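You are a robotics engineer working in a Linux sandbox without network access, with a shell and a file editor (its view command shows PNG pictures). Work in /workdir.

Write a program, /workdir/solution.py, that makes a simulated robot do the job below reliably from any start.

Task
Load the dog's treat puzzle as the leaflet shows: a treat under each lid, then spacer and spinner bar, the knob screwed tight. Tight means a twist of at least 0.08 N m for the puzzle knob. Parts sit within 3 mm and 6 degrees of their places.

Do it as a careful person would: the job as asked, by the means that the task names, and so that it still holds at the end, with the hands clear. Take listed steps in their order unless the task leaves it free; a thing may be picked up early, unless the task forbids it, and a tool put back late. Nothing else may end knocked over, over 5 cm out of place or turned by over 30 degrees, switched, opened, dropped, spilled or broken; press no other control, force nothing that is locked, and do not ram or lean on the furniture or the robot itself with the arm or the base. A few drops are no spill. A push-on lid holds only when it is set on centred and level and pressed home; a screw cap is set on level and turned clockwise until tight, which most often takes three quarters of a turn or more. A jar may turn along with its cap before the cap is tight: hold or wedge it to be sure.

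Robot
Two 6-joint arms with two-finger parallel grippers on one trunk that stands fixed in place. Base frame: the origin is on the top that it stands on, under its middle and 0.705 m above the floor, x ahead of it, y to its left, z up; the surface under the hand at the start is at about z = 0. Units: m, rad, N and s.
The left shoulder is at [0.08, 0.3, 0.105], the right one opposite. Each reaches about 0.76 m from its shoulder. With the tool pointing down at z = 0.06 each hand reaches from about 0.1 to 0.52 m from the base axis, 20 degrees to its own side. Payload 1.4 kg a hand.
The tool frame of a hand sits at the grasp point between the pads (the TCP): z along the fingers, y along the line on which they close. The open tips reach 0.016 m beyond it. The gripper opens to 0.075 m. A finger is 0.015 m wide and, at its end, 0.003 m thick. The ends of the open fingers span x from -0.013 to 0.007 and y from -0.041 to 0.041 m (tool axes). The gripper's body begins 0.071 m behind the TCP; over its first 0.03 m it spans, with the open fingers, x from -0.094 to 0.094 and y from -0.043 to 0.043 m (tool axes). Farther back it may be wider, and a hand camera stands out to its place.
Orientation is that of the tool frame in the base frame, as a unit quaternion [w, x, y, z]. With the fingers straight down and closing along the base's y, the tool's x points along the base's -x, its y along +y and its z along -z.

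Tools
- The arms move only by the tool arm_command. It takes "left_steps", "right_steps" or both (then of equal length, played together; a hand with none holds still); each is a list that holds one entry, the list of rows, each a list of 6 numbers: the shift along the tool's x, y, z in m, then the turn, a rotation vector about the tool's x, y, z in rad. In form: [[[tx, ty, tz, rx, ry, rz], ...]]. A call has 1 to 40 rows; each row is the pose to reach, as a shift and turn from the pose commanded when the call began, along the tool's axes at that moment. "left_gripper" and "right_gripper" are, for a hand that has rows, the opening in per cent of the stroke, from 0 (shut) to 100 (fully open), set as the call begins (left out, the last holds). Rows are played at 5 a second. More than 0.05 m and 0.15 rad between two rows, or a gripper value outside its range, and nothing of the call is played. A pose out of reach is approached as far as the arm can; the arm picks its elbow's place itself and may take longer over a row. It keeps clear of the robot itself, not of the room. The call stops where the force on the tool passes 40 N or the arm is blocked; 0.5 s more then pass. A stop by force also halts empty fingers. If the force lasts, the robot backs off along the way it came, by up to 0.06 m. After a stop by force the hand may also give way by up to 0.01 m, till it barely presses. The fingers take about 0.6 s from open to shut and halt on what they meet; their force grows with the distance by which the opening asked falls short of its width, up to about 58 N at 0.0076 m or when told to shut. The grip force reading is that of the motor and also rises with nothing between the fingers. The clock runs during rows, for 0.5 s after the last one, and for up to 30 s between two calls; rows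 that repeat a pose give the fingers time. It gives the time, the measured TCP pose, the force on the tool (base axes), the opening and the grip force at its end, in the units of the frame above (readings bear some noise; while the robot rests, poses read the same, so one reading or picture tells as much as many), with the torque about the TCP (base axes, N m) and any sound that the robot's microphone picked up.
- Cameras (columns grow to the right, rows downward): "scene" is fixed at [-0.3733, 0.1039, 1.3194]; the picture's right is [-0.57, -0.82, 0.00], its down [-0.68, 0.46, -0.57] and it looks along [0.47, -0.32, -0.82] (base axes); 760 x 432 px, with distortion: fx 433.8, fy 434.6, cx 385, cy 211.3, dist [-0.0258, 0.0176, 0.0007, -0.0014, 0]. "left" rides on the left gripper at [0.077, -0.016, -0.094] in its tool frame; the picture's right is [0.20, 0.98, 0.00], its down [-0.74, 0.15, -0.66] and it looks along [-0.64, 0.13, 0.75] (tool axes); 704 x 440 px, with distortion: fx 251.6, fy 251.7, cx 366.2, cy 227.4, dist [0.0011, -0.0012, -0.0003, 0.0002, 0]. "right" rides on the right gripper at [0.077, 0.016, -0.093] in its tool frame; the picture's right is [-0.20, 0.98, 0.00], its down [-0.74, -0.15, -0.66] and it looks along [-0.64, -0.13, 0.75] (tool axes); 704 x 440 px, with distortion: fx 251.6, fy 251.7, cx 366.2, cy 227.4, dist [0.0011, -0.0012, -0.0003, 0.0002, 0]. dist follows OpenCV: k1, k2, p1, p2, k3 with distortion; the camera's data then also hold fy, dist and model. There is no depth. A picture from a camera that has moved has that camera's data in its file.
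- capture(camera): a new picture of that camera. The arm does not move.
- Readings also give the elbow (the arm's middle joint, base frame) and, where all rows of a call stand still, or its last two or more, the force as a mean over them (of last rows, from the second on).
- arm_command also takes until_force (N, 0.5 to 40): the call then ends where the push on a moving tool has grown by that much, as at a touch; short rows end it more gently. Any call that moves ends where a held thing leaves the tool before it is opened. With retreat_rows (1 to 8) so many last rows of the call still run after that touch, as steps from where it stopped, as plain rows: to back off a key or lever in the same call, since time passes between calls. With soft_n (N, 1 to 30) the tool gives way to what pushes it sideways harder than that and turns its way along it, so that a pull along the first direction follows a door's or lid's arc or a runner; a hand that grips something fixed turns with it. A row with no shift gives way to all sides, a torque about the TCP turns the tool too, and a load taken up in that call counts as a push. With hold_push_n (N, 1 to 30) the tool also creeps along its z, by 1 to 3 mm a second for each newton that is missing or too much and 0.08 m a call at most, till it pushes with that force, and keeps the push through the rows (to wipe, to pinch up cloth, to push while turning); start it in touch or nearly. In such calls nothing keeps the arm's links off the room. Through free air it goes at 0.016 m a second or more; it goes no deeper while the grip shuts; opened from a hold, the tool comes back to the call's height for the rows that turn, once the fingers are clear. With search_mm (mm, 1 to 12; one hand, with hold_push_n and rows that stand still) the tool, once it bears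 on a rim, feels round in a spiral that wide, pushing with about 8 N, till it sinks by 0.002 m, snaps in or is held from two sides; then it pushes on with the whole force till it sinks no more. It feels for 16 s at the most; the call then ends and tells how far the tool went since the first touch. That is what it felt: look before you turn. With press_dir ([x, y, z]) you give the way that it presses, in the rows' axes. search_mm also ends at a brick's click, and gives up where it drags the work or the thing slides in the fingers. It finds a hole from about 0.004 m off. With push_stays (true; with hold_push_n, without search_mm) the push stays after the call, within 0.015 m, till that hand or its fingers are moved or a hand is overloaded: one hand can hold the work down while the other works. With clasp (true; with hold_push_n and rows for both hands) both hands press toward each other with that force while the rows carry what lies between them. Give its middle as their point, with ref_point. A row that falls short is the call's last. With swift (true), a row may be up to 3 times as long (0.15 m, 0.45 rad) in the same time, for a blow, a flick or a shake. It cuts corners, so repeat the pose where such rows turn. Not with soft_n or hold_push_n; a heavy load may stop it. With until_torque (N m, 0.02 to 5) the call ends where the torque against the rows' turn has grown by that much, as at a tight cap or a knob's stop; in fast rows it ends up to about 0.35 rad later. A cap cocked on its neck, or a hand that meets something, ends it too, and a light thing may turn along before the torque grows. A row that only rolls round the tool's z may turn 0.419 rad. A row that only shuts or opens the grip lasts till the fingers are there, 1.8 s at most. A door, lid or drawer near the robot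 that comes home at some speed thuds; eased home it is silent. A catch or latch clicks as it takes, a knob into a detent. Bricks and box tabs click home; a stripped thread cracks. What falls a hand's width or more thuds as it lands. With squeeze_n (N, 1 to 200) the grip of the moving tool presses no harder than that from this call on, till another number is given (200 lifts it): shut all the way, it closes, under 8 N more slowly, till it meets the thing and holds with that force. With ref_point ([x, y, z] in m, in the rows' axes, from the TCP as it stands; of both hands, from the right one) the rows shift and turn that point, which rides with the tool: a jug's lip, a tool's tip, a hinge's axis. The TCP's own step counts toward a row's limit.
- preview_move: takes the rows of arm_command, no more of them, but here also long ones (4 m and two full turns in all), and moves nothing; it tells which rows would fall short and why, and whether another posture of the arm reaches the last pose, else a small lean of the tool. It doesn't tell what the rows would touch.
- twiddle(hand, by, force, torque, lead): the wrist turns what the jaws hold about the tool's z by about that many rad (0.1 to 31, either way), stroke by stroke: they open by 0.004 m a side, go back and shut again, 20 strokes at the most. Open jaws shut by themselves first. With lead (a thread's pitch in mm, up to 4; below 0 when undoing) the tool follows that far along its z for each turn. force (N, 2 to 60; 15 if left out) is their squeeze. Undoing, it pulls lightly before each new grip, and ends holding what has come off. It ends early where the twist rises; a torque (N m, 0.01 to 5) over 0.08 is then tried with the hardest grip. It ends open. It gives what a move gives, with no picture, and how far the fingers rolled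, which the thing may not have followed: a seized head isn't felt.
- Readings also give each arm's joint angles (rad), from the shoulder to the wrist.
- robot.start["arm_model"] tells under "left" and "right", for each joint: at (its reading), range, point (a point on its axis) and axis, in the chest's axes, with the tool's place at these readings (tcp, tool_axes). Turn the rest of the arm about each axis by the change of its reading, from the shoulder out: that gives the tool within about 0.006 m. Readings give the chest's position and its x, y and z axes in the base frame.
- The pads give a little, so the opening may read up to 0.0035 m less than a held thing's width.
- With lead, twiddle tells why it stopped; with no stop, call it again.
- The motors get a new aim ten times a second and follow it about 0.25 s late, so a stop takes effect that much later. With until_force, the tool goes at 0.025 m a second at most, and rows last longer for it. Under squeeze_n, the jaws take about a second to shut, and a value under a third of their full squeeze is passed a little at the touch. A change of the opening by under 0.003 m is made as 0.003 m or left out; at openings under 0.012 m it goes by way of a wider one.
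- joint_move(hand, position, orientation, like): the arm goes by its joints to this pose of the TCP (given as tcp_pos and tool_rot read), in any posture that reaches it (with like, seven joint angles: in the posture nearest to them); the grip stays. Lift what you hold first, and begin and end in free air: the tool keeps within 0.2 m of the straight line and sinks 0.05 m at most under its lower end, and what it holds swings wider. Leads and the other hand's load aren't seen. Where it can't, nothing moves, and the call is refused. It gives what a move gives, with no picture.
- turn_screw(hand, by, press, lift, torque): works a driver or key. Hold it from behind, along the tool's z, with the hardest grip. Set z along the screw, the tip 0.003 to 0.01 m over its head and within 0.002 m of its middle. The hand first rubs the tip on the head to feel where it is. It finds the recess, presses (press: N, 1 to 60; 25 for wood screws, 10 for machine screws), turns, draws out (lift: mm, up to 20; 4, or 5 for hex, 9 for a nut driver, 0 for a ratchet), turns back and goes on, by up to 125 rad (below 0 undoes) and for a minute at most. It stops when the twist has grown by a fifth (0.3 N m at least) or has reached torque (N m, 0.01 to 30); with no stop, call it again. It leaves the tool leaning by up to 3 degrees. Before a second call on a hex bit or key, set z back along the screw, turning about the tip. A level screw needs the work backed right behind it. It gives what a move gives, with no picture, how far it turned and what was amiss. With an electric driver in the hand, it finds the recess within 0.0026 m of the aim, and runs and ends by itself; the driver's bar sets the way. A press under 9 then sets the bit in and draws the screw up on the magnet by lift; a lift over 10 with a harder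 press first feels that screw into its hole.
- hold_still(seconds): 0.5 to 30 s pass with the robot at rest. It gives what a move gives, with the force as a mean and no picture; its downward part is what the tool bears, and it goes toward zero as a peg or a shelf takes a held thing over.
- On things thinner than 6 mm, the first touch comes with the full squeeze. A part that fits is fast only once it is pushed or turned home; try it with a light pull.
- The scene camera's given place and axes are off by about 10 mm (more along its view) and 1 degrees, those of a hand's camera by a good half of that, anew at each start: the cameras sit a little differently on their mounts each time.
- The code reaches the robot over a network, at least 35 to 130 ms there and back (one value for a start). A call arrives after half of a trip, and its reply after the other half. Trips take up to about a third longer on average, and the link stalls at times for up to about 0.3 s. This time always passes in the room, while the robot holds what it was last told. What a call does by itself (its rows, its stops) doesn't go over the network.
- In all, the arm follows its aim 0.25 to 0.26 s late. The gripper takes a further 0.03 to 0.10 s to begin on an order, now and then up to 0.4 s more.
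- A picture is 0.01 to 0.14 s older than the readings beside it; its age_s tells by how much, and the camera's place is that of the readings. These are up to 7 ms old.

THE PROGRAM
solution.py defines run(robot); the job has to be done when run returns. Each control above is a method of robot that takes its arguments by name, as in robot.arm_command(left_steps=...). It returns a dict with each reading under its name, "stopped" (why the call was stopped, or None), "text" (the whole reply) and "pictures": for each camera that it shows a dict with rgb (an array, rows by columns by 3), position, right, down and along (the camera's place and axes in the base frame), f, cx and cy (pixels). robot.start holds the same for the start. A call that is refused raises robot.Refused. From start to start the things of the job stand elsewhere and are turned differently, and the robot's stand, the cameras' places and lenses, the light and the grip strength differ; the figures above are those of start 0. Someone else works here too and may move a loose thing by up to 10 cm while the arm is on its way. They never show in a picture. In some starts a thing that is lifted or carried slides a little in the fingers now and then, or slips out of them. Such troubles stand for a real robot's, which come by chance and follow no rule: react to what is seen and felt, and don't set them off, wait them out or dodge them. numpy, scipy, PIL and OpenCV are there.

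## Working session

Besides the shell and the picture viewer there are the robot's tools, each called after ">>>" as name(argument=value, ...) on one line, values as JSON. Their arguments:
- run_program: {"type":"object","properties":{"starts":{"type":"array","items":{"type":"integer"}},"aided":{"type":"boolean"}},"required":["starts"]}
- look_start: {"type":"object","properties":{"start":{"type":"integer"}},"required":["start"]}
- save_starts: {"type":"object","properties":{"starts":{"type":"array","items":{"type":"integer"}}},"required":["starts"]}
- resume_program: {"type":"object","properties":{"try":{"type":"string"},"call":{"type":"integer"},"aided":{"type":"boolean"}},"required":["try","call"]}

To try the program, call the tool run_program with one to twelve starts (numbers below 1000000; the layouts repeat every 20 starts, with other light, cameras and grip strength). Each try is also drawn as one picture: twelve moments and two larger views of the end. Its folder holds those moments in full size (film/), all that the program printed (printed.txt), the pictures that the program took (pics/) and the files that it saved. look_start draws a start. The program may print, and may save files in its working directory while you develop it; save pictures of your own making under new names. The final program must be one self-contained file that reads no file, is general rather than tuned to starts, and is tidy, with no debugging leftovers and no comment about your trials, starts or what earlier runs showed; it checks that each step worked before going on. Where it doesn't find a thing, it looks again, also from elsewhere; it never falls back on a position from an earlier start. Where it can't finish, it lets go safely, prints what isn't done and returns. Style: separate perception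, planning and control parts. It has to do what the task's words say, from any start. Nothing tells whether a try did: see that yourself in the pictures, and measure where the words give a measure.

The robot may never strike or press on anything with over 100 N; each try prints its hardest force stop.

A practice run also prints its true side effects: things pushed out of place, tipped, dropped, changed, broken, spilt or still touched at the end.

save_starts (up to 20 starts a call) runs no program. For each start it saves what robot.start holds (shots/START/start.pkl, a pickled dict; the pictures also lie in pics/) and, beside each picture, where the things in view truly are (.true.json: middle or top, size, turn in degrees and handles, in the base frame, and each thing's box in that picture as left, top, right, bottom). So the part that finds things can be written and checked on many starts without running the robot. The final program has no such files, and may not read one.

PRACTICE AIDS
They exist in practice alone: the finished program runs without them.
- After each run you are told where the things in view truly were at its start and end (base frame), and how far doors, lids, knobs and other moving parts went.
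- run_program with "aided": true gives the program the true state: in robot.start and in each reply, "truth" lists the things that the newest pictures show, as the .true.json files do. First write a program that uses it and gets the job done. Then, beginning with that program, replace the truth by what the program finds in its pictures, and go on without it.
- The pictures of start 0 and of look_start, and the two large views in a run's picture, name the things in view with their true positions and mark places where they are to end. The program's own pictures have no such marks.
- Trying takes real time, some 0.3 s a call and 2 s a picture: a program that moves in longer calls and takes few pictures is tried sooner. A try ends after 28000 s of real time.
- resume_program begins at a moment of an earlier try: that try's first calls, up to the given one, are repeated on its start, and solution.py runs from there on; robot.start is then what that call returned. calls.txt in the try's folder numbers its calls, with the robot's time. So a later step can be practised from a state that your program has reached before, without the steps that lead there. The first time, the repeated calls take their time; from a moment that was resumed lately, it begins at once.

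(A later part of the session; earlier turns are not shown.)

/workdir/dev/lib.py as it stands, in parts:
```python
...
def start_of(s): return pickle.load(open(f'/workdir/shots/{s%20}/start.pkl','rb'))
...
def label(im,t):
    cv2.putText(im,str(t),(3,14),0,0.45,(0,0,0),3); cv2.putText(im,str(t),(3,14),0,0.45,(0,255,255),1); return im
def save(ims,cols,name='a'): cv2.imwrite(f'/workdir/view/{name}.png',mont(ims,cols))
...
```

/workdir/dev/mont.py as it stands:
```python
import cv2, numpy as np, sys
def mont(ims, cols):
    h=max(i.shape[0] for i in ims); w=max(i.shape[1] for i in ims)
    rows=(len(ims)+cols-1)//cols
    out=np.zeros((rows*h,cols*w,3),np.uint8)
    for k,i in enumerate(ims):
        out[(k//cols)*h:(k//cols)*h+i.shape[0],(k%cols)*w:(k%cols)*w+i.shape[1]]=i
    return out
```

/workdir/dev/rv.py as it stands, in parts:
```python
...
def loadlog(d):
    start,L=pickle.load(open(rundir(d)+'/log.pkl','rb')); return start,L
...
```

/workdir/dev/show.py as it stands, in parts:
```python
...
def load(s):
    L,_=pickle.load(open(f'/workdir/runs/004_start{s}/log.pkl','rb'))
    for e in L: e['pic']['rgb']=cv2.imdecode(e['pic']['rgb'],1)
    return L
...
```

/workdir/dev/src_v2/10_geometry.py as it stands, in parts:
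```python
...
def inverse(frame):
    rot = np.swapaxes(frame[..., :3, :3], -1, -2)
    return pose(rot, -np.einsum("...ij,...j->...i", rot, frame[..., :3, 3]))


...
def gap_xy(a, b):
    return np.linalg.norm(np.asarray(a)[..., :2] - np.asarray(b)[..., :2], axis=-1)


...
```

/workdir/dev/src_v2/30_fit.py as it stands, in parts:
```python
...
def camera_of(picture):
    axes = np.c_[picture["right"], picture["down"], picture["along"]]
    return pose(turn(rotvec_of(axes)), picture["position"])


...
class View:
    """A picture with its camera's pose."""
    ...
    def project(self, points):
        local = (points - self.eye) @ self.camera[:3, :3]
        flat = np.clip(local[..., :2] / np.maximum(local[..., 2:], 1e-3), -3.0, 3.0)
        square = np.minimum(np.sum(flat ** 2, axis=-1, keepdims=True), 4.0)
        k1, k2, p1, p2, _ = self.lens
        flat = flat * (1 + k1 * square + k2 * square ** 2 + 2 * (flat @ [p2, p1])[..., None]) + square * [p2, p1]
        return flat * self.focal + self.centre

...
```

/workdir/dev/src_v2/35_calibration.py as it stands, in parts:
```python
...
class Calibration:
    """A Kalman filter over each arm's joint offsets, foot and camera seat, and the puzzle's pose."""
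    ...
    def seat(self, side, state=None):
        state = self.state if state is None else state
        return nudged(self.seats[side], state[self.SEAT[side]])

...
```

>>> run_program(starts=[88,108,121,122,124,126,127,131,134,137,148,156])

```text
start 88: the program ran to its end; ended at 854 s after 466 calls; force stops 0; side effects: none; picture: runs/021_start88/film.png
truly, at the start (base frame, m): round lid middle [0.397, 0.13, 0.027], turned -90.0 degrees; square lid middle [0.312, 0.254, 0.027], turned -26.0 degrees; dog treat middle [0.268, -0.342, 0.009], turned 178.0 degrees; triangular lid middle [0.207, 0.136, 0.027], turned 128.0 degrees; dog treat middle [0.367, -0.425, 0.018], turned 2.0 degrees; hexagonal lid middle [0.397, 0.24, 0.027], turned -78.0 degrees; dog treat middle [0.316, -0.399, 0.018], turned -88.0 degrees; wooden spacer middle [0.345, -0.515, 0.027], turned 148.0 degrees; spinner bar middle [0.49, 0.239, 0.017], turned -112.0 degrees; puzzle knob middle [0.34, -0.584, 0.017], turned -16.0 degrees; puzzle lid board middle [0.377, 0.185, 0.005], turned -90.0 degrees; treat puzzle middle [0.317, -0.16, 0.049], turned -90.0 degrees; puzzle leaflet middle [0.537, -0.16, 0.133], turned -90.0 degrees; dog treat board middle [0.377, -0.505, 0.005], turned -90.0 degrees; coffee pad middle [0.4, -0.725, 0.018], turned 0.0 degrees; coffee pad middle [0.4, -0.725, 0.006], turned 0.0 degrees
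truly, at the end (base frame, m): round lid middle [0.266, -0.099, 0.047], turned -119.0 degrees; square lid middle [0.267, -0.223, 0.047], turned 180.0 degrees; triangular lid middle [0.356, -0.108, 0.047], turned 150.0 degrees; hexagonal lid middle [0.366, -0.223, 0.047], turned -150.0 degrees; wooden spacer middle [0.316, -0.161, 0.055], turned -155.0 degrees; spinner bar middle [0.316, -0.161, 0.081], turned 90.0 degrees; puzzle knob middle [0.316, -0.161, 0.093], turned 70.0 degrees; dog treat board middle [0.377, -0.505, 0.005], turned -90.0 degrees; treat puzzle middle [0.316, -0.161, 0.049], turned -90.0 degrees; puzzle lid board middle [0.377, 0.185, 0.005], turned -90.0 degrees; puzzle leaflet middle [0.537, -0.16, 0.133], turned -90.0 degrees; coffee pad middle [0.4, -0.725, 0.018], turned 0.0 degrees; coffee pad middle [0.4, -0.725, 0.006], turned 0.0 degrees
truly, parts that move: coffee mill drawer slides from 0 (shut) to 75 (open) mm: 0 at the start, 0 to 0 on the way, 0 at the end; coffee mill crank turns from 0 (shut) to 360 (open) degrees: 0 at the start, 0 to 0 on the way, 0 at the end

start 108: the program ran to its end; ended at 840 s after 512 calls; force stops 0; side effects: none; picture: runs/021_start108/film.png
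truly, at the start (base frame, m): round lid middle [0.397, 0.13, 0.027], turned -90.0 degrees; dog treat middle [0.17, -0.545, 0.009], turned 69.0 degrees; square lid middle [0.312, 0.254, 0.027], turned -26.0 degrees; dog treat middle [0.268, -0.342, 0.009], turned 178.0 degrees; triangular lid middle [0.207, 0.136, 0.027], turned 128.0 degrees; dog treat middle [0.367, -0.425, 0.018], turned 2.0 degrees; hexagonal lid middle [0.397, 0.24, 0.027], turned -78.0 degrees; dog treat middle [0.316, -0.399, 0.018], turned -88.0 degrees; wooden spacer middle [0.345, -0.515, 0.027], turned 148.0 degrees; spinner bar middle [0.49, 0.239, 0.017], turned -112.0 degrees; puzzle knob middle [0.34, -0.584, 0.017], turned -16.0 degrees; puzzle lid board middle [0.377, 0.185, 0.005], turned -90.0 degrees; treat puzzle middle [0.317, -0.16, 0.049], turned -90.0 degrees; puzzle leaflet middle [0.537, -0.16, 0.133], turned -90.0 degrees; dog treat board middle [0.377, -0.505, 0.005], turned -90.0 degrees; coffee pad middle [0.4, -0.725, 0.018], turned 0.0 degrees
truly, at the end (base frame, m): round lid middle [0.266, -0.098, 0.047], turned -120.0 degrees; square lid middle [0.267, -0.222, 0.047], turned -91.0 degrees; triangular lid middle [0.357, -0.09, 0.047], turned 30.0 degrees; hexagonal lid middle [0.366, -0.222, 0.047], turned -150.0 degrees; wooden spacer middle [0.317, -0.16, 0.055], turned -146.0 degrees; spinner bar middle [0.316, -0.16, 0.081], turned 90.0 degrees; puzzle knob middle [0.317, -0.16, 0.093], turned 54.0 degrees; dog treat board middle [0.377, -0.505, 0.005], turned -90.0 degrees; treat puzzle middle [0.317, -0.16, 0.049], turned -90.0 degrees; puzzle lid board middle [0.377, 0.185, 0.005], turned -90.0 degrees; puzzle leaflet middle [0.537, -0.16, 0.133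], turned -90.0 degrees; coffee pad middle [0.4, -0.725, 0.006], turned 0.0 degrees
truly, parts that move: coffee mill drawer slides from 0 (shut) to 75 (open) mm: 0 at the start, 0 to 0 on the way, 0 at the end

start 121: the program ran to its end; ended at 872 s after 504 calls; force stops 0; side effects: none; picture: runs/021_start121/film.png
truly, at the start (base frame, m): round lid middle [0.397, 0.23, 0.027], turned -90.0 degrees; dog treat middle [0.292, -0.483, 0.018], turned -174.0 degrees; square lid middle [0.189, 0.372, 0.022], turned -165.0 degrees; dog treat middle [0.256, -0.288, 0.018], turned 148.0 degrees; triangular lid middle [0.32, 0.33, 0.027], turned 162.0 degrees; dog treat middle [0.312, -0.32, 0.018], turned -125.0 degrees; hexagonal lid middle [0.334, 0.424, 0.022], turned 173.0 degrees; dog treat middle [0.354, -0.392, 0.018], turned 51.0 degrees; wooden spacer middle [0.363, -0.259, 0.012], turned -3.0 degrees; spinner bar middle [0.467, 0.39, 0.017], turned 122.0 degrees; puzzle knob middle [0.532, -0.539, 0.011], turned 10.0 degrees; dog treat board middle [0.377, -0.405, 0.005], turned -90.0 degrees; treat puzzle middle [0.317, -0.06, 0.049], turned -90.0 degrees; puzzle leaflet middle [0.537, -0.06, 0.133], turned -90.0 degrees; puzzle lid board middle [0.377, 0.285, 0.005], turned -90.0 degrees; coffee pad middle [0.4, -0.625, 0.018], turned 0.0 degrees
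truly, at the end (base frame, m): round lid middle [0.266, 0.002, 0.047], turned -151.0 degrees; square lid middle [0.267, -0.122, 0.047], turned -89.0 degrees; triangular lid middle [0.357, 0.01, 0.047], turned 30.0 degrees; hexagonal lid middle [0.367, -0.122, 0.047], turned 30.0 degrees; spinner bar middle [0.317, -0.061, 0.081], turned -90.0 degrees; dog treat board middle [0.378, -0.405, 0.005], turned -90.0 degrees; puzzle lid board middle [0.377, 0.285, 0.005], turned -90.0 degrees; coffee pad middle [0.4, -0.625, 0.018], turned 0.0 degrees; coffee pad middle [0.4, -0.625, 0.006], turned 0.0 degrees; treat puzzle middle [0.317, -0.06, 0.049], turned -90.0 degrees; coffee mill middle [0.29, -0.72, 0.083], turned -90.0 degrees; coffee mill drawer middle [0.268, -0.72, 0.032], slid to 0.0 (shut 0.0, open 0.075); teal gym shorts middle [0.07, -0.733, 0.035], its own corners (two of the hem, then the upper outer ends) [[0.119, -0.744, 0.001], [0.114, -0.627, 0.001], [0.003, -0.614, 0.005], [-0.02, -0.762, 0.002]], the middle of its top edge [0.049, -0.656, 0.001], 18% lying open; coffee mill crank middle [0.29, -0.787, 0.198], turned to 0.0 degrees (shut 0.0, open 360.0); coffee dripper middle [0.507, -0.678, 0.159], turned 170.0 degrees; coffee carafe middle [0.504, -0.677, 0.058], turned 170.0 degrees
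truly, parts that move: coffee mill crank turns from 0 (shut) to 360 (open) degrees: 0 at the start, 0 to 0 on the way, 0 at the end; coffee mill drawer slides from 0 (shut) to 75 (open) mm: 0 at the start, 0 to 0 on the way, 0 at the end

start 122: the program ran to its end; ended at 793 s after 455 calls; force stops 0; side effects: none; picture: runs/021_start122/film.png
truly, at the start (base frame, m): round lid middle [0.397, 0.23, 0.027], turned -90.0 degrees; dog treat middle [0.231, -0.268, 0.009], turned -180.0 degrees; square lid middle [0.239, 0.382, 0.027], turned -31.0 degrees; dog treat middle [0.286, -0.497, 0.018], turned -154.0 degrees; triangular lid middle [0.338, 0.389, 0.027], turned -76.0 degrees; dog treat middle [0.304, -0.305, 0.018], turned -84.0 degrees; hexagonal lid middle [0.429, 0.371, 0.027], turned 73.0 degrees; dog treat middle [0.352, -0.39, 0.018], turned 27.0 degrees; wooden spacer middle [0.365, -0.248, 0.012], turned -4.0 degrees; spinner bar middle [0.515, 0.362, 0.017], turned -79.0 degrees; puzzle knob middle [0.342, -0.526, 0.017], turned 23.0 degrees; puzzle lid board middle [0.377, 0.285, 0.005], turned -90.0 degrees; dog treat board middle [0.377, -0.405, 0.005], turned -90.0 degrees; treat puzzle middle [0.317, -0.06, 0.049], turned -90.0 degrees; puzzle leaflet middle [0.537, -0.06, 0.133], turned -90.0 degrees; coffee pad middle [0.4, -0.625, 0.018], turned 0.0 degrees
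truly, at the end (base frame, m): round lid middle [0.267, 0.002, 0.047], turned -160.0 degrees; square lid middle [0.267, -0.122, 0.047], turned 0.0 degrees; triangular lid middle [0.373, 0.002, 0.047], turned -90.0 degrees; hexagonal lid middle [0.367, -0.122, 0.047], turned 30.0 degrees; spinner bar middle [0.316, -0.06, 0.081], turned 90.0 degrees; puzzle knob middle [0.317, -0.06, 0.093], turned 39.0 degrees; dog treat board middle [0.377, -0.405, 0.005], turned -90.0 degrees; puzzle lid board middle [0.377, 0.285, 0.005], turned -90.0 degrees; coffee pad middle [0.4, -0.625, 0.018], turned 0.0 degrees; coffee pad middle [0.4, -0.625, 0.006], turned 0.0 degrees; treat puzzle middle [0.317, -0.06, 0.049], turned -90.0 degrees; coffee mill middle [0.29, -0.72, 0.083], turned -90.0 degrees; coffee mill drawer middle [0.268, -0.72, 0.032], slid to 0.0 (shut 0.0, open 0.075); teal gym shorts middle [0.07, -0.733, 0.035], its own corners (two of the hem, then the upper outer ends) [[0.119, -0.744, 0.001], [0.114, -0.627, 0.001], [0.003, -0.614, 0.005], [-0.02, -0.762, 0.002]], the middle of its top edge [0.049, -0.656, 0.001], 18% lying open; coffee mill crank middle [0.29, -0.787, 0.198], turned to 0.0 degrees (shut 0.0, open 360.0); coffee dripper middle [0.507, -0.678, 0.159], turned 170.0 degrees
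truly, parts that move: coffee mill drawer slides from 0 (shut) to 75 (open) mm: 0 at the start, 0 to 0 on the way, 0 at the end; coffee mill crank turns from 0 (shut) to 360 (open) degrees: 0 at the start, 0 to 0 on the way, 0 at the end

start 124: the program ran to its end; ended at 771 s after 423 calls; force stops 0; side effects: none; picture: runs/021_start124/film.png
truly, at the start (base frame, m): round lid middle [0.397, 0.23, 0.027], turned -90.0 degrees; dog treat middle [0.195, -0.438, 0.009], turned -8.0 degrees; square lid middle [0.31, 0.315, 0.027], turned -123.0 degrees; dog treat middle [0.29, -0.506, 0.018], turned 175.0 degrees; triangular lid middle [0.217, 0.249, 0.027], turned 80.0 degrees; dog treat middle [0.37, -0.363, 0.018], turned 154.0 degrees; hexagonal lid middle [0.382, 0.438, 0.018], turned 10.0 degrees; dog treat middle [0.332, -0.336, 0.018], turned -1.0 degrees; wooden spacer middle [0.347, -0.289, 0.027], turned -154.0 degrees; spinner bar middle [0.539, 0.217, 0.017], turned -13.0 degrees; puzzle knob middle [0.478, -0.535, 0.013], turned -12.0 degrees; puzzle lid board middle [0.377, 0.285, 0.005], turned -90.0 degrees; dog treat board middle [0.377, -0.405, 0.005], turned -90.0 degrees; coffee pad middle [0.4, -0.625, 0.018], turned 0.0 degrees; coffee pad middle [0.4, -0.625, 0.006], turned 0.0 degrees; coffee mill middle [0.29, -0.72, 0.083], turned -90.0 degrees
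truly, at the end (base frame, m): round lid middle [0.267, 0.002, 0.047], turned -136.0 degrees; square lid middle [0.267, -0.123, 0.047], turned -90.0 degrees; triangular lid middle [0.357, 0.011, 0.047], turned 30.0 degrees; hexagonal lid middle [0.367, -0.122, 0.047], turned -91.0 degrees; wooden spacer middle [0.317, -0.06, 0.055], turned -124.0 degrees; spinner bar middle [0.317, -0.06, 0.081], turned -90.0 degrees; puzzle knob middle [0.317, -0.06, 0.093], turned -170.0 degrees; dog treat board middle [0.378, -0.405, 0.005], turned -90.0 degrees; puzzle lid board middle [0.377, 0.285, 0.005], turned -90.0 degrees; coffee pad middle [0.4, -0.625, 0.018], turned 0.0 degrees; coffee pad middle [0.4, -0.625, 0.006], turned 0.0 degrees; treat puzzle middle [0.317, -0.06, 0.049], turned -90.0 degrees; coffee mill middle [0.29, -0.72, 0.083], turned -90.0 degrees; coffee mill drawer middle [0.268, -0.72, 0.032], slid to 0.0 (shut 0.0, open 0.075); teal gym shorts middle [0.07, -0.733, 0.035], its own corners (two of the hem, then the upper outer ends) [[0.119, -0.744, 0.001], [0.114, -0.627, 0.001], [0.003, -0.614, 0.005], [-0.02, -0.762, 0.002]], the middle of its top edge [0.049, -0.656, 0.001], 18% lying open; coffee mill crank middle [0.29, -0.787, 0.198], turned to 0.0 degrees (shut 0.0, open 360.0)
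truly, parts that move: coffee mill crank turns from 0 (shut) to 360 (open) degrees: 0 at the start, 0 to 0 on the way, 0 at the end; coffee mill drawer slides from 0 (shut) to 75 (open) mm: 0 at the start, 0 to 0 on the way, 0 at the end

start 126: the program ran to its end; ended at 867 s after 442 calls; force stops 0; side effects: none; picture: runs/021_start126/film.png
truly, at the start (base frame, m): round lid middle [0.4, 0.039, 0.027], turned -90.0 degrees; dog treat middle [0.172, -0.462, 0.009], turned 176.0 degrees; square lid middle [0.196, 0.04, 0.023], turned -143.0 degrees; dog treat middle [0.182, -0.621, 0.01], turned 84.0 degrees; triangular lid middle [0.263, 0.153, 0.027], turned -112.0 degrees; dog treat middle [0.37, -0.489, 0.018], turned 135.0 degrees; hexagonal lid middle [0.468, 0.25, 0.018], turned 106.0 degrees; dog treat middle [0.449, -0.615, 0.018], turned -150.0 degrees; wooden spacer middle [0.427, -0.545, 0.027], turned -90.0 degrees; spinner bar middle [0.546, 0.073, 0.017], turned 69.0 degrees; puzzle knob middle [0.347, -0.722, 0.017], turned 128.0 degrees; puzzle lid board middle [0.38, 0.094, 0.005], turned -90.0 degrees; dog treat board middle [0.377, -0.605, 0.005], turned -90.0 degrees; teal gym shorts middle [0.07, -0.933, 0.035], its own corners (two of the hem, then the upper outer ends) [[0.119, -0.944, 0.001], [0.114, -0.827, 0.001], [0.003, -0.814, 0.005], [-0.02, -0.962, 0.002]], the middle of its top edge [0.049, -0.856, 0.001], 18% lying open; coffee mill drawer middle [0.268, -0.92, 0.032], slid to 0.0 (shut 0.0, open 0.075); coffee mill middle [0.29, -0.92, 0.083], turned -90.0 degrees
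truly, at the end (base frame, m): round lid middle [0.267, -0.198, 0.047], turned -103.0 degrees; square lid middle [0.267, -0.322, 0.047], turned -180.0 degrees; triangular lid middle [0.357, -0.207, 0.047], turned 151.0 degrees; hexagonal lid middle [0.366, -0.322, 0.047], turned -90.0 degrees; wooden spacer middle [0.317, -0.26, 0.055], turned -47.0 degrees; spinner bar middle [0.317, -0.259, 0.081], turned 90.0 degrees; puzzle knob middle [0.317, -0.26, 0.093], turned -155.0 degrees; treat puzzle middle [0.317, -0.26, 0.049], turned -90.0 degrees; dog treat board middle [0.377, -0.605, 0.005], turned -90.0 degrees; puzzle leaflet middle [0.538, -0.258, 0.133], turned -90.0 degrees; puzzle lid board middle [0.38, 0.094, 0.005], turned -90.0 degrees
truly, parts that move: coffee mill drawer slides from 0 (shut) to 75 (open) mm: 0 at the start, 0 to 0 on the way, 0 at the end

start 127: the program ran to its end; ended at 800 s after 445 calls; force stops 0; side effects: none; picture: runs/021_start127/film.png
truly, at the start (base frame, m): round lid middle [0.397, 0.23, 0.027], turned -90.0 degrees; dog treat middle [0.146, -0.243, 0.009], turned -108.0 degrees; square lid middle [0.191, 0.335, 0.022], turned 93.0 degrees; dog treat middle [0.238, -0.386, 0.018], turned 23.0 degrees; triangular lid middle [0.28, 0.261, 0.027], turned 119.0 degrees; dog treat middle [0.31, -0.349, 0.018], turned -113.0 degrees; hexagonal lid middle [0.38, 0.425, 0.022], turned -27.0 degrees; dog treat middle [0.33, -0.239, 0.009], turned 100.0 degrees; wooden spacer middle [0.362, -0.398, 0.027], turned 18.0 degrees; spinner bar middle [0.535, 0.343, 0.017], turned -75.0 degrees; puzzle knob middle [0.504, -0.436, 0.017], turned -165.0 degrees; puzzle lid board middle [0.377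, 0.285, 0.005], turned -90.0 degrees; dog treat board middle [0.377, -0.405, 0.005], turned -90.0 degrees; treat puzzle middle [0.317, -0.06, 0.049], turned -90.0 degrees; puzzle leaflet middle [0.537, -0.06, 0.133], turned -90.0 degrees; coffee pad middle [0.4, -0.625, 0.018], turned 0.0 degrees
truly, at the end (base frame, m): round lid middle [0.267, 0.002, 0.047], turned -150.0 degrees; square lid middle [0.267, -0.122, 0.047], turned 180.0 degrees; triangular lid middle [0.358, -0.007, 0.047], turned 150.0 degrees; hexagonal lid middle [0.367, -0.122, 0.047], turned -151.0 degrees; wooden spacer middle [0.317, -0.06, 0.055], turned 76.0 degrees; spinner bar middle [0.317, -0.061, 0.081], turned -90.0 degrees; puzzle knob middle [0.317, -0.06, 0.093], turned -5.0 degrees; dog treat board middle [0.377, -0.405, 0.005], turned -90.0 degrees; puzzle lid board middle [0.377, 0.285, 0.005], turned -90.0 degrees; coffee pad middle [0.4, -0.625, 0.018], turned 0.0 degrees; coffee pad middle [0.4, -0.625, 0.006], turned 0.0 degrees; treat puzzle middle [0.317, -0.06, 0.049], turned -90.0 degrees; tower parts board middle [0.195, -0.385, -0.182], turned -90.0 degrees; coffee mill middle [0.29, -0.72, 0.083], turned -90.0 degrees; coffee mill drawer middle [0.268, -0.72, 0.032], slid to 0.0 (shut 0.0, open 0.075); tank lid middle [0.075, -0.39, -0.18], turned -90.0 degrees
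truly, parts that move: coffee mill drawer slides from 0 (shut) to 75 (open) mm: 0 at the start, 0 to 0 on the way, 0 at the end; coffee mill crank turns from 0 (shut) to 360 (open) degrees: 0 at the start, 0 to 0 on the way, 0 at the end

start 131: the program ran to its end; ended at 740 s after 433 calls; force stops 0; side effects: none; picture: runs/021_start131/film.png
truly, at the start (base frame, m): round lid middle [0.396, 0.248, 0.027], turned -88.0 degrees; dog treat middle [0.294, -0.497, 0.018], turned -116.0 degrees; square lid middle [0.223, 0.354, 0.027], turned -116.0 degrees; dog treat middle [0.259, -0.472, 0.018], turned 85.0 degrees; triangular lid middle [0.19, 0.24, 0.023], turned -118.0 degrees; dog treat middle [0.303, -0.314, 0.018], turned -47.0 degrees; hexagonal lid middle [0.357, 0.37, 0.027], turned -91.0 degrees; dog treat middle [0.363, -0.24, 0.009], turned 85.0 degrees; wooden spacer middle [0.334, -0.414, 0.027], turned -76.0 degrees; spinner bar middle [0.53, 0.278, 0.017], turned -99.0 degrees; puzzle knob middle [0.523, -0.466, 0.017], turned -61.0 degrees; puzzle lid board middle [0.374, 0.302, 0.005], turned -88.0 degrees; dog treat board middle [0.374, -0.415, 0.005], turned -92.0 degrees; coffee pad middle [0.4, -0.625, 0.018], turned 0.0 degrees; coffee pad middle [0.4, -0.625, 0.006], turned 0.0 degrees; coffee mill middle [0.29, -0.72, 0.083], turned -90.0 degrees
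truly, at the end (base frame, m): round lid middle [0.267, 0.002, 0.047], turned -139.0 degrees; square lid middle [0.267, -0.122, 0.047], turned 90.0 degrees; triangular lid middle [0.356, -0.007, 0.047], turned 150.0 degrees; hexagonal lid middle [0.366, -0.122, 0.047], turned -150.0 degrees; wooden spacer middle [0.317, -0.06, 0.055], turned -5.0 degrees; spinner bar middle [0.317, -0.06, 0.081], turned -90.0 degrees; puzzle knob middle [0.317, -0.06, 0.093], turned -35.0 degrees; dog treat board middle [0.374, -0.415, 0.005], turned -92.0 degrees; puzzle lid board middle [0.374, 0.302, 0.005], turned -88.0 degrees; coffee pad middle [0.4, -0.625, 0.018], turned 0.0 degrees; coffee pad middle [0.4, -0.625, 0.006], turned 0.0 degrees; treat puzzle middle [0.317, -0.06, 0.049], turned -90.0 degrees; coffee mill middle [0.29, -0.72, 0.083], turned -90.0 degrees; coffee mill drawer middle [0.268, -0.72, 0.032], slid to 0.0 (shut 0.0, open 0.075); teal gym shorts middle [0.07, -0.733, 0.035], its own corners (two of the hem, then the upper outer ends) [[0.119, -0.744, 0.001], [0.114, -0.627, 0.001], [0.003, -0.614, 0.005], [-0.02, -0.762, 0.002]], the middle of its top edge [0.049, -0.656, 0.001], 18% lying open; coffee mill crank middle [0.29, -0.787, 0.198], turned to 0.0 degrees (shut 0.0, open 360.0)
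truly, parts that move: coffee mill crank turns from 0 (shut) to 360 (open) degrees: 0 at the start, 0 to 0 on the way, 0 at the end; coffee mill drawer slides from 0 (shut) to 75 (open) mm: 0 at the start, 0 to 0 on the way, 0 at the end

start 134: the program ran to its end; ended at 742 s after 406 calls; force stops 0; side effects: none; picture: runs/021_start134/film.png
truly, at the start (base frame, m): round lid middle [0.397, 0.23, 0.027], turned -90.0 degrees; dog treat middle [0.239, -0.244, 0.009], turned 5.0 degrees; square lid middle [0.29, 0.36, 0.027], turned 169.0 degrees; dog treat middle [0.266, -0.27, 0.01], turned -176.0 degrees; triangular lid middle [0.191, 0.368, 0.022], turned 107.0 degrees; dog treat middle [0.296, -0.242, 0.009], turned -53.0 degrees; hexagonal lid middle [0.409, 0.378, 0.027], turned -132.0 degrees; dog treat middle [0.388, -0.413, 0.018], turned -34.0 degrees; wooden spacer middle [0.342, -0.237, 0.018], turned -176.0 degrees; spinner bar middle [0.536, 0.255, 0.017], turned 44.0 degrees; puzzle knob middle [0.471, -0.508, 0.017], turned 170.0 degrees; puzzle lid board middle [0.377, 0.285, 0.005], turned -90.0 degrees; dog treat board middle [0.393, -0.419, 0.005], turned -94.0 degrees; treat puzzle middle [0.317, -0.06, 0.049], turned -90.0 degrees; puzzle leaflet middle [0.537, -0.06, 0.133], turned -90.0 degrees; coffee pad middle [0.4, -0.625, 0.018], turned 0.0 degrees
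truly, at the end (base frame, m): round lid middle [0.266, 0.002, 0.047], turned -121.0 degrees; square lid middle [0.267, -0.122, 0.047], turned 90.0 degrees; triangular lid middle [0.356, 0.011, 0.047], turned 30.0 degrees; hexagonal lid middle [0.367, -0.122, 0.047], turned 150.0 degrees; wooden spacer middle [0.317, -0.06, 0.055], turned -146.0 degrees; spinner bar middle [0.317, -0.06, 0.081], turned -90.0 degrees; puzzle knob middle [0.317, -0.06, 0.093], turned 100.0 degrees; dog treat board middle [0.393, -0.419, 0.005], turned -94.0 degrees; puzzle lid board middle [0.377, 0.285, 0.005], turned -90.0 degrees; coffee pad middle [0.4, -0.625, 0.018], turned 0.0 degrees; coffee pad middle [0.4, -0.625, 0.006], turned 0.0 degrees; treat puzzle middle [0.317, -0.06, 0.049], turned -90.0 degrees; coffee mill middle [0.29, -0.72, 0.083], turned -90.0 degrees; coffee mill drawer middle [0.268, -0.72, 0.032], slid to 0.0 (shut 0.0, open 0.075); teal gym shorts middle [0.07, -0.733, 0.035], its own corners (two of the hem, then the upper outer ends) [[0.119, -0.744, 0.001], [0.114, -0.627, 0.001], [0.003, -0.614, 0.005], [-0.02, -0.762, 0.002]], the middle of its top edge [0.049, -0.656, 0.001], 18% lying open; coffee mill crank middle [0.29, -0.787, 0.198], turned to 0.0 degrees (shut 0.0, open 360.0)
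truly, parts that move: coffee mill crank turns from 0 (shut) to 360 (open) degrees: 0 at the start, 0 to 0 on the way, 0 at the end; coffee mill drawer slides from 0 (shut) to 75 (open) mm: 0 at the start, 0 to 0 on the way, 0 at the end

start 137: the program ran to its end; ended at 761 s after 411 calls; force stops 0; side effects: none; picture: runs/021_start137/film.png
truly, at the start (base frame, m): round lid middle [0.396, 0.235, 0.027], turned -92.0 degrees; dog treat middle [0.274, -0.37, 0.018], turned -35.0 degrees; square lid middle [0.192, 0.374, 0.022], turned -102.0 degrees; dog treat middle [0.214, -0.303, 0.018], turned 133.0 degrees; triangular lid middle [0.277, 0.281, 0.027], turned 31.0 degrees; dog treat middle [0.364, -0.323, 0.018], turned -66.0 degrees; hexagonal lid middle [0.357, 0.413, 0.027], turned 81.0 degrees; dog treat middle [0.322, -0.25, 0.009], turned 92.0 degrees; wooden spacer middle [0.319, -0.354, 0.027], turned -103.0 degrees; spinner bar middle [0.531, 0.229, 0.017], turned -31.0 degrees; puzzle knob middle [0.509, -0.458, 0.017], turned -107.0 degrees; puzzle lid board middle [0.378, 0.291, 0.005], turned -92.0 degrees; dog treat board middle [0.377, -0.405, 0.005], turned -90.0 degrees; treat puzzle middle [0.317, -0.06, 0.049], turned -90.0 degrees; puzzle leaflet middle [0.537, -0.06, 0.133], turned -90.0 degrees; coffee pad middle [0.4, -0.625, 0.018], turned 0.0 degrees
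truly, at the end (base frame, m): round lid middle [0.267, 0.002, 0.047], turned -105.0 degrees; square lid middle [0.267, -0.122, 0.047], turned 90.0 degrees; triangular lid middle [0.356, 0.012, 0.047], turned 30.0 degrees; hexagonal lid middle [0.367, -0.122, 0.047], turned -30.0 degrees; wooden spacer middle [0.317, -0.06, 0.055], turned -41.0 degrees; spinner bar middle [0.317, -0.06, 0.081], turned -90.0 degrees; puzzle knob middle [0.317, -0.06, 0.093], turned 160.0 degrees; dog treat board middle [0.377, -0.405, 0.005], turned -90.0 degrees; puzzle lid board middle [0.378, 0.291, 0.005], turned -92.0 degrees; coffee pad middle [0.4, -0.625, 0.018], turned 0.0 degrees; coffee pad middle [0.4, -0.625, 0.006], turned 0.0 degrees; treat puzzle middle [0.317, -0.06, 0.049], turned -90.0 degrees; coffee mill middle [0.29, -0.72, 0.083], turned -90.0 degrees; coffee mill drawer middle [0.268, -0.72, 0.032], slid to 0.0 (shut 0.0, open 0.075); teal gym shorts middle [0.07, -0.733, 0.035], its own corners (two of the hem, then the upper outer ends) [[0.119, -0.744, 0.001], [0.114, -0.627, 0.001], [0.003, -0.614, 0.005], [-0.02, -0.762, 0.002]], the middle of its top edge [0.049, -0.656, 0.001], 18% lying open; coffee mill crank middle [0.29, -0.787, 0.198], turned to 0.0 degrees (shut 0.0, open 360.0)
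truly, parts that move: coffee mill drawer slides from 0 (shut) to 75 (open) mm: 0 at the start, 0 to 0 on the way, 0 at the end; coffee mill crank turns from 0 (shut) to 360 (open) degrees: 0 at the start, 0 to 0 on the way, 0 at the end

start 148: the program ran to its end; ended at 776 s after 426 calls; force stops 0; side effects: none; picture: runs/021_start148/film.png
truly, at the start (base frame, m): round lid middle [0.397, 0.13, 0.027], turned -90.0 degrees; dog treat middle [0.17, -0.545, 0.009], turned 69.0 degrees; square lid middle [0.312, 0.254, 0.027], turned -26.0 degrees; dog treat middle [0.268, -0.342, 0.009], turned 178.0 degrees; triangular lid middle [0.207, 0.136, 0.027], turned 128.0 degrees; dog treat middle [0.367, -0.425, 0.018], turned 2.0 degrees; hexagonal lid middle [0.397, 0.24, 0.027], turned -78.0 degrees; dog treat middle [0.316, -0.399, 0.018], turned -88.0 degrees; wooden spacer middle [0.345, -0.515, 0.027], turned 148.0 degrees; spinner bar middle [0.49, 0.239, 0.017], turned -112.0 degrees; puzzle knob middle [0.34, -0.584, 0.017], turned -16.0 degrees; puzzle lid board middle [0.377, 0.185, 0.005], turned -90.0 degrees; treat puzzle middle [0.317, -0.16, 0.049], turned -90.0 degrees; puzzle leaflet middle [0.537, -0.16, 0.133], turned -90.0 degrees; dog treat board middle [0.377, -0.505, 0.005], turned -90.0 degrees; coffee pad middle [0.4, -0.725, 0.018], turned 0.0 degrees
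truly, at the end (base frame, m): round lid middle [0.266, -0.099, 0.047], turned -125.0 degrees; square lid middle [0.265, -0.223, 0.047], turned -91.0 degrees; triangular lid middle [0.356, -0.109, 0.047], turned 150.0 degrees; hexagonal lid middle [0.365, -0.224, 0.047], turned -150.0 degrees; wooden spacer middle [0.316, -0.162, 0.055], turned -134.0 degrees; spinner bar middle [0.316, -0.161, 0.081], turned 90.0 degrees; puzzle knob middle [0.316, -0.161, 0.093], turned 69.0 degrees; dog treat board middle [0.377, -0.505, 0.005], turned -90.0 degrees; treat puzzle middle [0.316, -0.161, 0.049], turned -90.0 degrees; puzzle lid board middle [0.377, 0.185, 0.005], turned -90.0 degrees; puzzle leaflet middle [0.537, -0.16, 0.133], turned -90.0 degrees; coffee pad middle [0.4, -0.725, 0.018], turned 0.0 degrees; coffee pad middle [0.4, -0.725, 0.006], turned 0.0 degrees
truly, parts that move: coffee mill drawer slides from 0 (shut) to 75 (open) mm: 0 at the start, 0 to 0 on the way, 0 at the end; coffee mill crank turns from 0 (shut) to 360 (open) degrees: 0 at the start, 0 to 0 on the way, 0 at the end

start 156: the program ran to its end; ended at 727 s after 386 calls; force stops 0; side effects: none; picture: runs/021_start156/film.png
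truly, at the start (base frame, m): round lid middle [0.347, 0.13, 0.027], turned -90.0 degrees; dog treat middle [0.133, -0.538, 0.01], turned -76.0 degrees; square lid middle [0.237, 0.276, 0.027], turned -94.0 degrees; triangular lid middle [0.146, 0.187, 0.024], turned -17.0 degrees; dog treat middle [0.322, -0.417, 0.018], turned -113.0 degrees; hexagonal lid middle [0.353, 0.272, 0.027], turned 173.0 degrees; dog treat middle [0.289, -0.47, 0.018], turned 87.0 degrees; wooden spacer middle [0.278, -0.326, 0.018], turned -75.0 degrees; spinner bar middle [0.456, 0.22, 0.017], turned 71.0 degrees; puzzle knob middle [0.419, -0.594, 0.017], turned -14.0 degrees; dog treat board middle [0.327, -0.505, 0.005], turned -90.0 degrees; puzzle lid board middle [0.327, 0.185, 0.005], turned -90.0 degrees; coffee pad middle [0.35, -0.725, 0.018], turned 0.0 degrees; coffee pad middle [0.35, -0.725, 0.006], turned 0.0 degrees; coffee mill middle [0.24, -0.82, 0.083], turned -90.0 degrees; coffee mill drawer middle [0.218, -0.82, 0.032], slid to 0.0 (shut 0.0, open 0.075)
truly, at the end (base frame, m): round lid middle [0.217, -0.099, 0.047], turned -120.0 degrees; square lid middle [0.216, -0.222, 0.047], turned -180.0 degrees; triangular lid middle [0.306, -0.09, 0.047], turned 30.0 degrees; hexagonal lid middle [0.316, -0.223, 0.047], turned 90.0 degrees; wooden spacer middle [0.267, -0.161, 0.055], turned -47.0 degrees; spinner bar middle [0.266, -0.161, 0.081], turned -90.0 degrees; puzzle knob middle [0.267, -0.161, 0.093], turned -50.0 degrees; dog treat board middle [0.327, -0.505, 0.005], turned -90.0 degrees; treat puzzle middle [0.267, -0.161, 0.049], turned -90.0 degrees; puzzle lid board middle [0.327, 0.185, 0.005], turned -90.0 degrees; puzzle leaflet middle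 [0.487, -0.16, 0.133], turned -90.0 degrees; coffee pad middle [0.35, -0.725, 0.018], turned 0.0 degrees; coffee pad middle [0.35, -0.725, 0.006], turned 0.0 degrees
truly, parts that move: coffee mill drawer slides from 0 (shut) to 75 (open) mm: 0 at the start, 0 to 0 on the way, 0 at the end; coffee mill crank turns from 0 (shut) to 360 (open) degrees: 0 at the start, 0 to 0 on the way, 0 at the end
```

```bash
cd /workdir/dev && cat > wells.py <<'E'
"""for each well, the last picture taken over it before any lid is on; and the last picture of the knob"""
from lib import *
run=int(sys.argv[1]); rows=[]
PY={0:-.16}
for a in sys.argv[2:]:
    s,px,py=a.split(','); P=np.array([float(px),float(py)]); d=f'/workdir/runs/{run:03d}_start{s}/pics/'
    st=start_of(int(s)); cal=Calibration(st)
    fs=sorted([f for f in glob.glob(d+'*.json') if '/000_' not in f],key=lambda f:int(f.split('/')[-1].split('_')[0]))
    J=[json.load(open(f)) for f in fs]; sides=['left' if 'left' in f else 'right' for f in fs]
    tcp=np.array([(camera_of(j)@inverse(cal.seat(sd)))[:3,3] for j,sd in zip(J,sides)])
    tiles=[]
    def crop(k,p,r):
        v=View(dict(J[k],rgb=cv2.imread(fs[k][:-4]+'png')),camera_of(J[k])); c=v.project(np.array([p]))[0]
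        im=cv2.copyMakeBorder(v.rgb,200,200,200,200,0)[int(c[1])+200-r:int(c[1])+200+r,int(c[0])+200-r:int(c[0])+200+r]
        return label(cv2.resize(im,(125,125),interpolation=cv2.INTER_AREA),s+' '+fs[k].split('/')[-1][:3])
    for w in ([.05,-.062],[.045,.062],[-.05,-.062],[-.05,.062]):
        near=np.nonzero((gap_xy(tcp,P+w)<0.025)&(tcp[:,2]<0.1)&(np.arange(len(fs))>11))[0]
        k=near[0]
        while k+1 in near: k+=1
        tiles.append(crop(k,[*(P+w),0.02],75))
    k=np.nonzero(gap_xy(tcp,P)<0.025)[0][-1]; tiles.append(crop(k,[*P,0.08],100))
    rows+=tiles
save(rows,10)
E
python wells.py 21 88,.317,-.16 108,.317,-.16 121,.317,-.06 122,.317,-.06 124,.317,-.06 126,.317,-.26 127,.317,-.06 131,.317,-.06 134,.317,-.06 137,.317,-.06 148,.317,-.16 156,.267,-.16; cat ../runs/021_*/printed.txt | head
```

```text
(no output)
```

View /workdir/view/a.png

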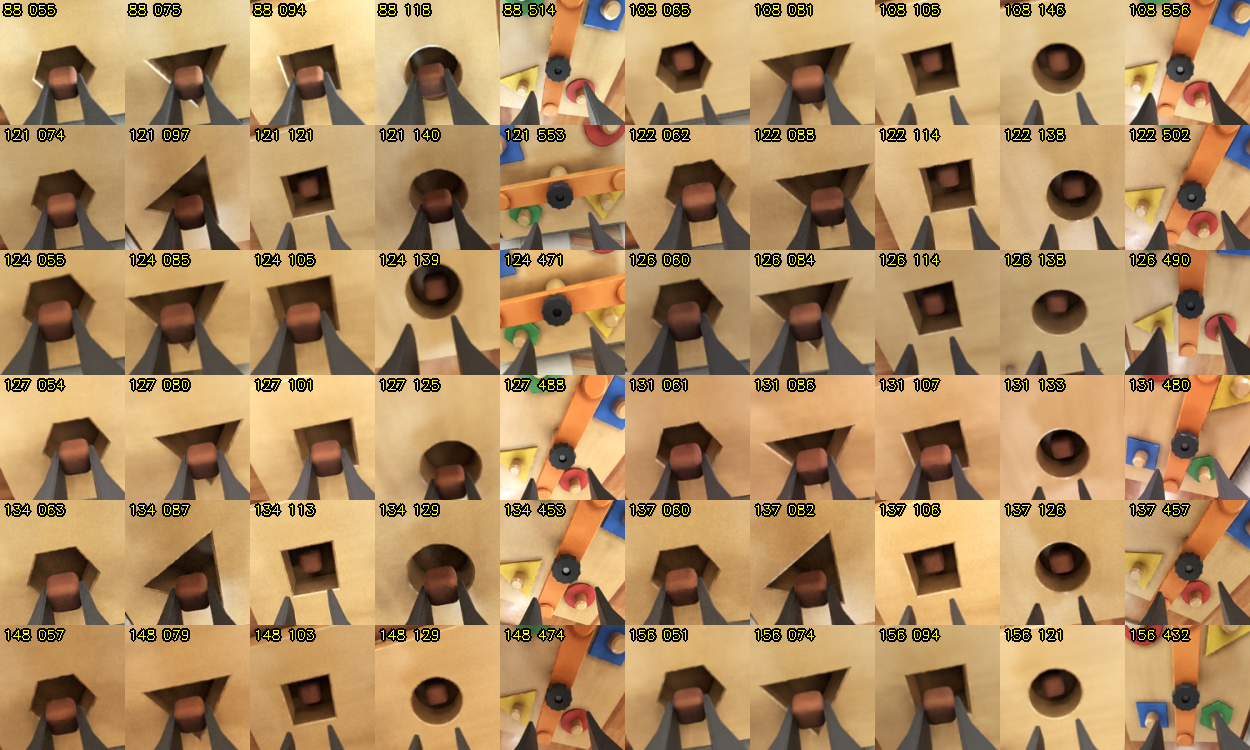

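View /workdir/runs/021_start121/film.png

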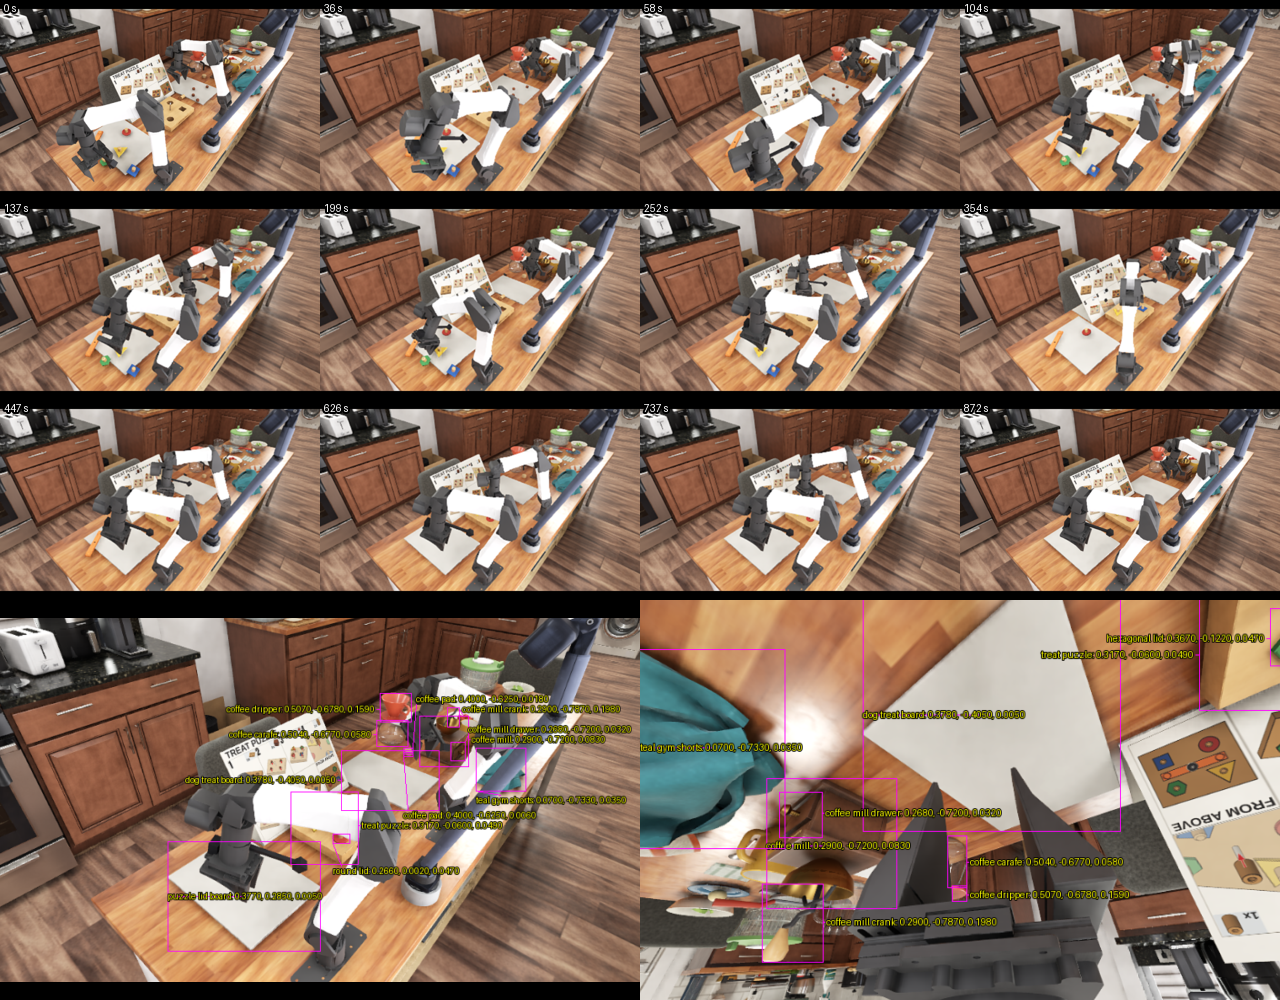

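```bash
cd /workdir/dev && sed -i 's/(gap_xy(tcp,P+w)<0.025)&(tcp\[:,2\]<0.1)/(gap_xy(tcp,P+w)<0.045)\&(tcp[:,2]<0.13)/' wells.py && python wells.py 21 88,.317,-.16 108,.317,-.16 121,.317,-.06 122,.317,-.06 124,.317,-.06 126,.317,-.26 127,.317,-.06 131,.317,-.06 134,.317,-.06 137,.317,-.06 148,.317,-.16 156,.267,-.16; cd ..; head -3 runs/021_start121/calls.txt; for d in runs/021_*; do echo $d $(grep -c joint_move $d/calls.txt) $(grep -vc "arm_command$\|capture$\|joint_move$\|hold_still$" $d/calls.txt); done
```

```text
1 0.8 s joint_move
2 4.6 s arm_command
3 5.4 s joint_move
runs/021_start108 3 0
runs/021_start121 3 0
runs/021_start122 3 0
runs/021_start124 4 0
runs/021_start126 3 0
runs/021_start127 4 0
runs/021_start131 3 0
runs/021_start134 3 0
runs/021_start137 3 0
runs/021_start148 3 0
runs/021_start156 3 0
runs/021_start88 4 0
```

View /workdir/view/a.png

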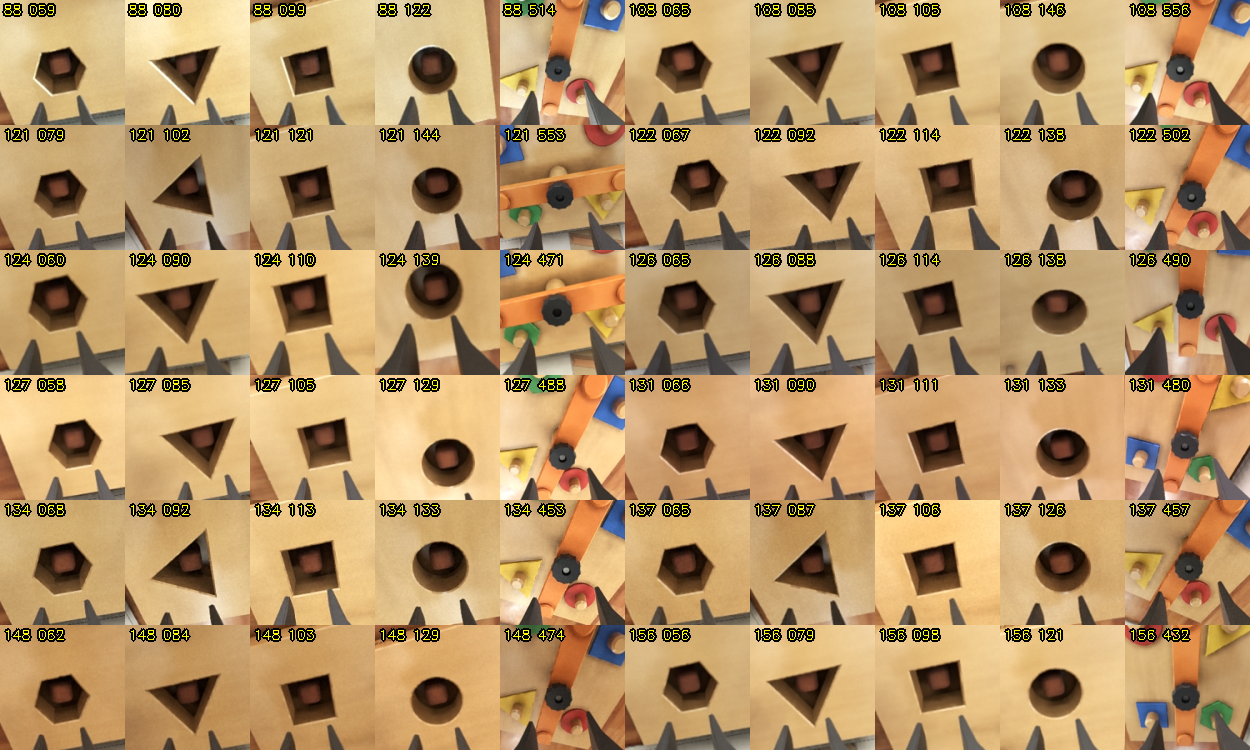

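```bash
cd /workdir && for s in 88 124 127 108 121; do echo $s $(grep joint_move runs/021_start$s/calls.txt | tr '\n' ';'); done; python - <<'E'
import json,glob
for s in (6,506,526,546,566,586,10,510,530):
    for f in glob.glob(f'/workdir/shots/{s}/pics/000_scene.true.json'):
        print(s,[t['centre'] for t in json.load(open(f))['things'] if 'leaflet' in t['name']])
E
cat > dev/seq.py <<'E'
"""the pictures of a run between two times: seq.py RUN START T0 T1"""
from lib import *
run,s,t0,t1=sys.argv[1:5]; d=f'/workdir/runs/{int(run):03d}_start{s}/'
caps=[l.split() for l in open(d+'calls.txt') if 'capture' in l]
fs=sorted([f for f in glob.glob(d+'pics/*.png') if '/000_' not in f],key=lambda f:int(f.split('/')[-1].split('_')[0]))
assert len(fs)==len(caps)
ims=[label(cv2.resize(cv2.imread(f)[40:400,130:600],(208,160),interpolation=cv2.INTER_AREA),'#%s %ss %s'%(c[0],c[1],f.split('_')[-1][0])) for c,f in zip(caps,fs) if float(t0)<=float(c[1])<=float(t1)]
print(len(ims)); save(ims[:36],6,sys.argv[5] if len(sys.argv)>5 else 'a')
E
```

```text
88 1 0.8 s joint_move;3 4.5 s joint_move;221 340.4 s joint_move;466 854.0 s joint_move;
124 1 0.8 s joint_move;3 4.8 s joint_move;54 95.7 s joint_move;423 770.6 s joint_move;
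127 1 0.8 s joint_move;3 4.5 s joint_move;126 202.8 s joint_move;442 794.7 s joint_move;
108 1 0.8 s joint_move;3 4.5 s joint_move;509 835.2 s joint_move;
121 1 0.8 s joint_move;3 5.4 s joint_move;504 871.8 s joint_move;
6 []
506 []
526 []
546 []
566 []
586 []
10 []
510 []
530 []
```

```bash
cd /workdir/dev && KEEP=1 python seq.py 21 88 315 375 a; KEEP=1 python seq.py 21 124 72 125 b; KEEP=1 python seq.py 21 127 180 235 c; python - <<'E'
import json,glob,pickle
from rv import *
for s in (6,506,526,546,566,586,10,510,530):
    print(s,[t['centre'] for f in glob.glob(f'/workdir/shots/{s}/pics/*.true.json') for t in json.load(open(f))['things'] if 'leaflet' in t['name']][:1],end=' ')
for d in ('11:46','14:66','11:50'):
    st,L=loadlog(d); c=[t['centre'] for e in L if e['ev']=='look' for t in e['truth'] if 'leaflet' in t['name']]; print(d,c[0],c[-1])
E
```

```text
15
12
13
6 [] 506 [] 526 [] 546 [] 566 [] 586 [] 10 [] 510 [] 530 [] 11:46 [0.538, -0.258, 0.133] [0.538, -0.258, 0.133]
14:66 [0.538, -0.258, 0.133] [0.538, -0.258, 0.133]
11:50 [0.488, -0.16, 0.133] [0.488, -0.16, 0.133]
```

View /workdir/view/a.png

```text
The path /workdir/view/a.png does not exist. Please provide a valid path.
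```

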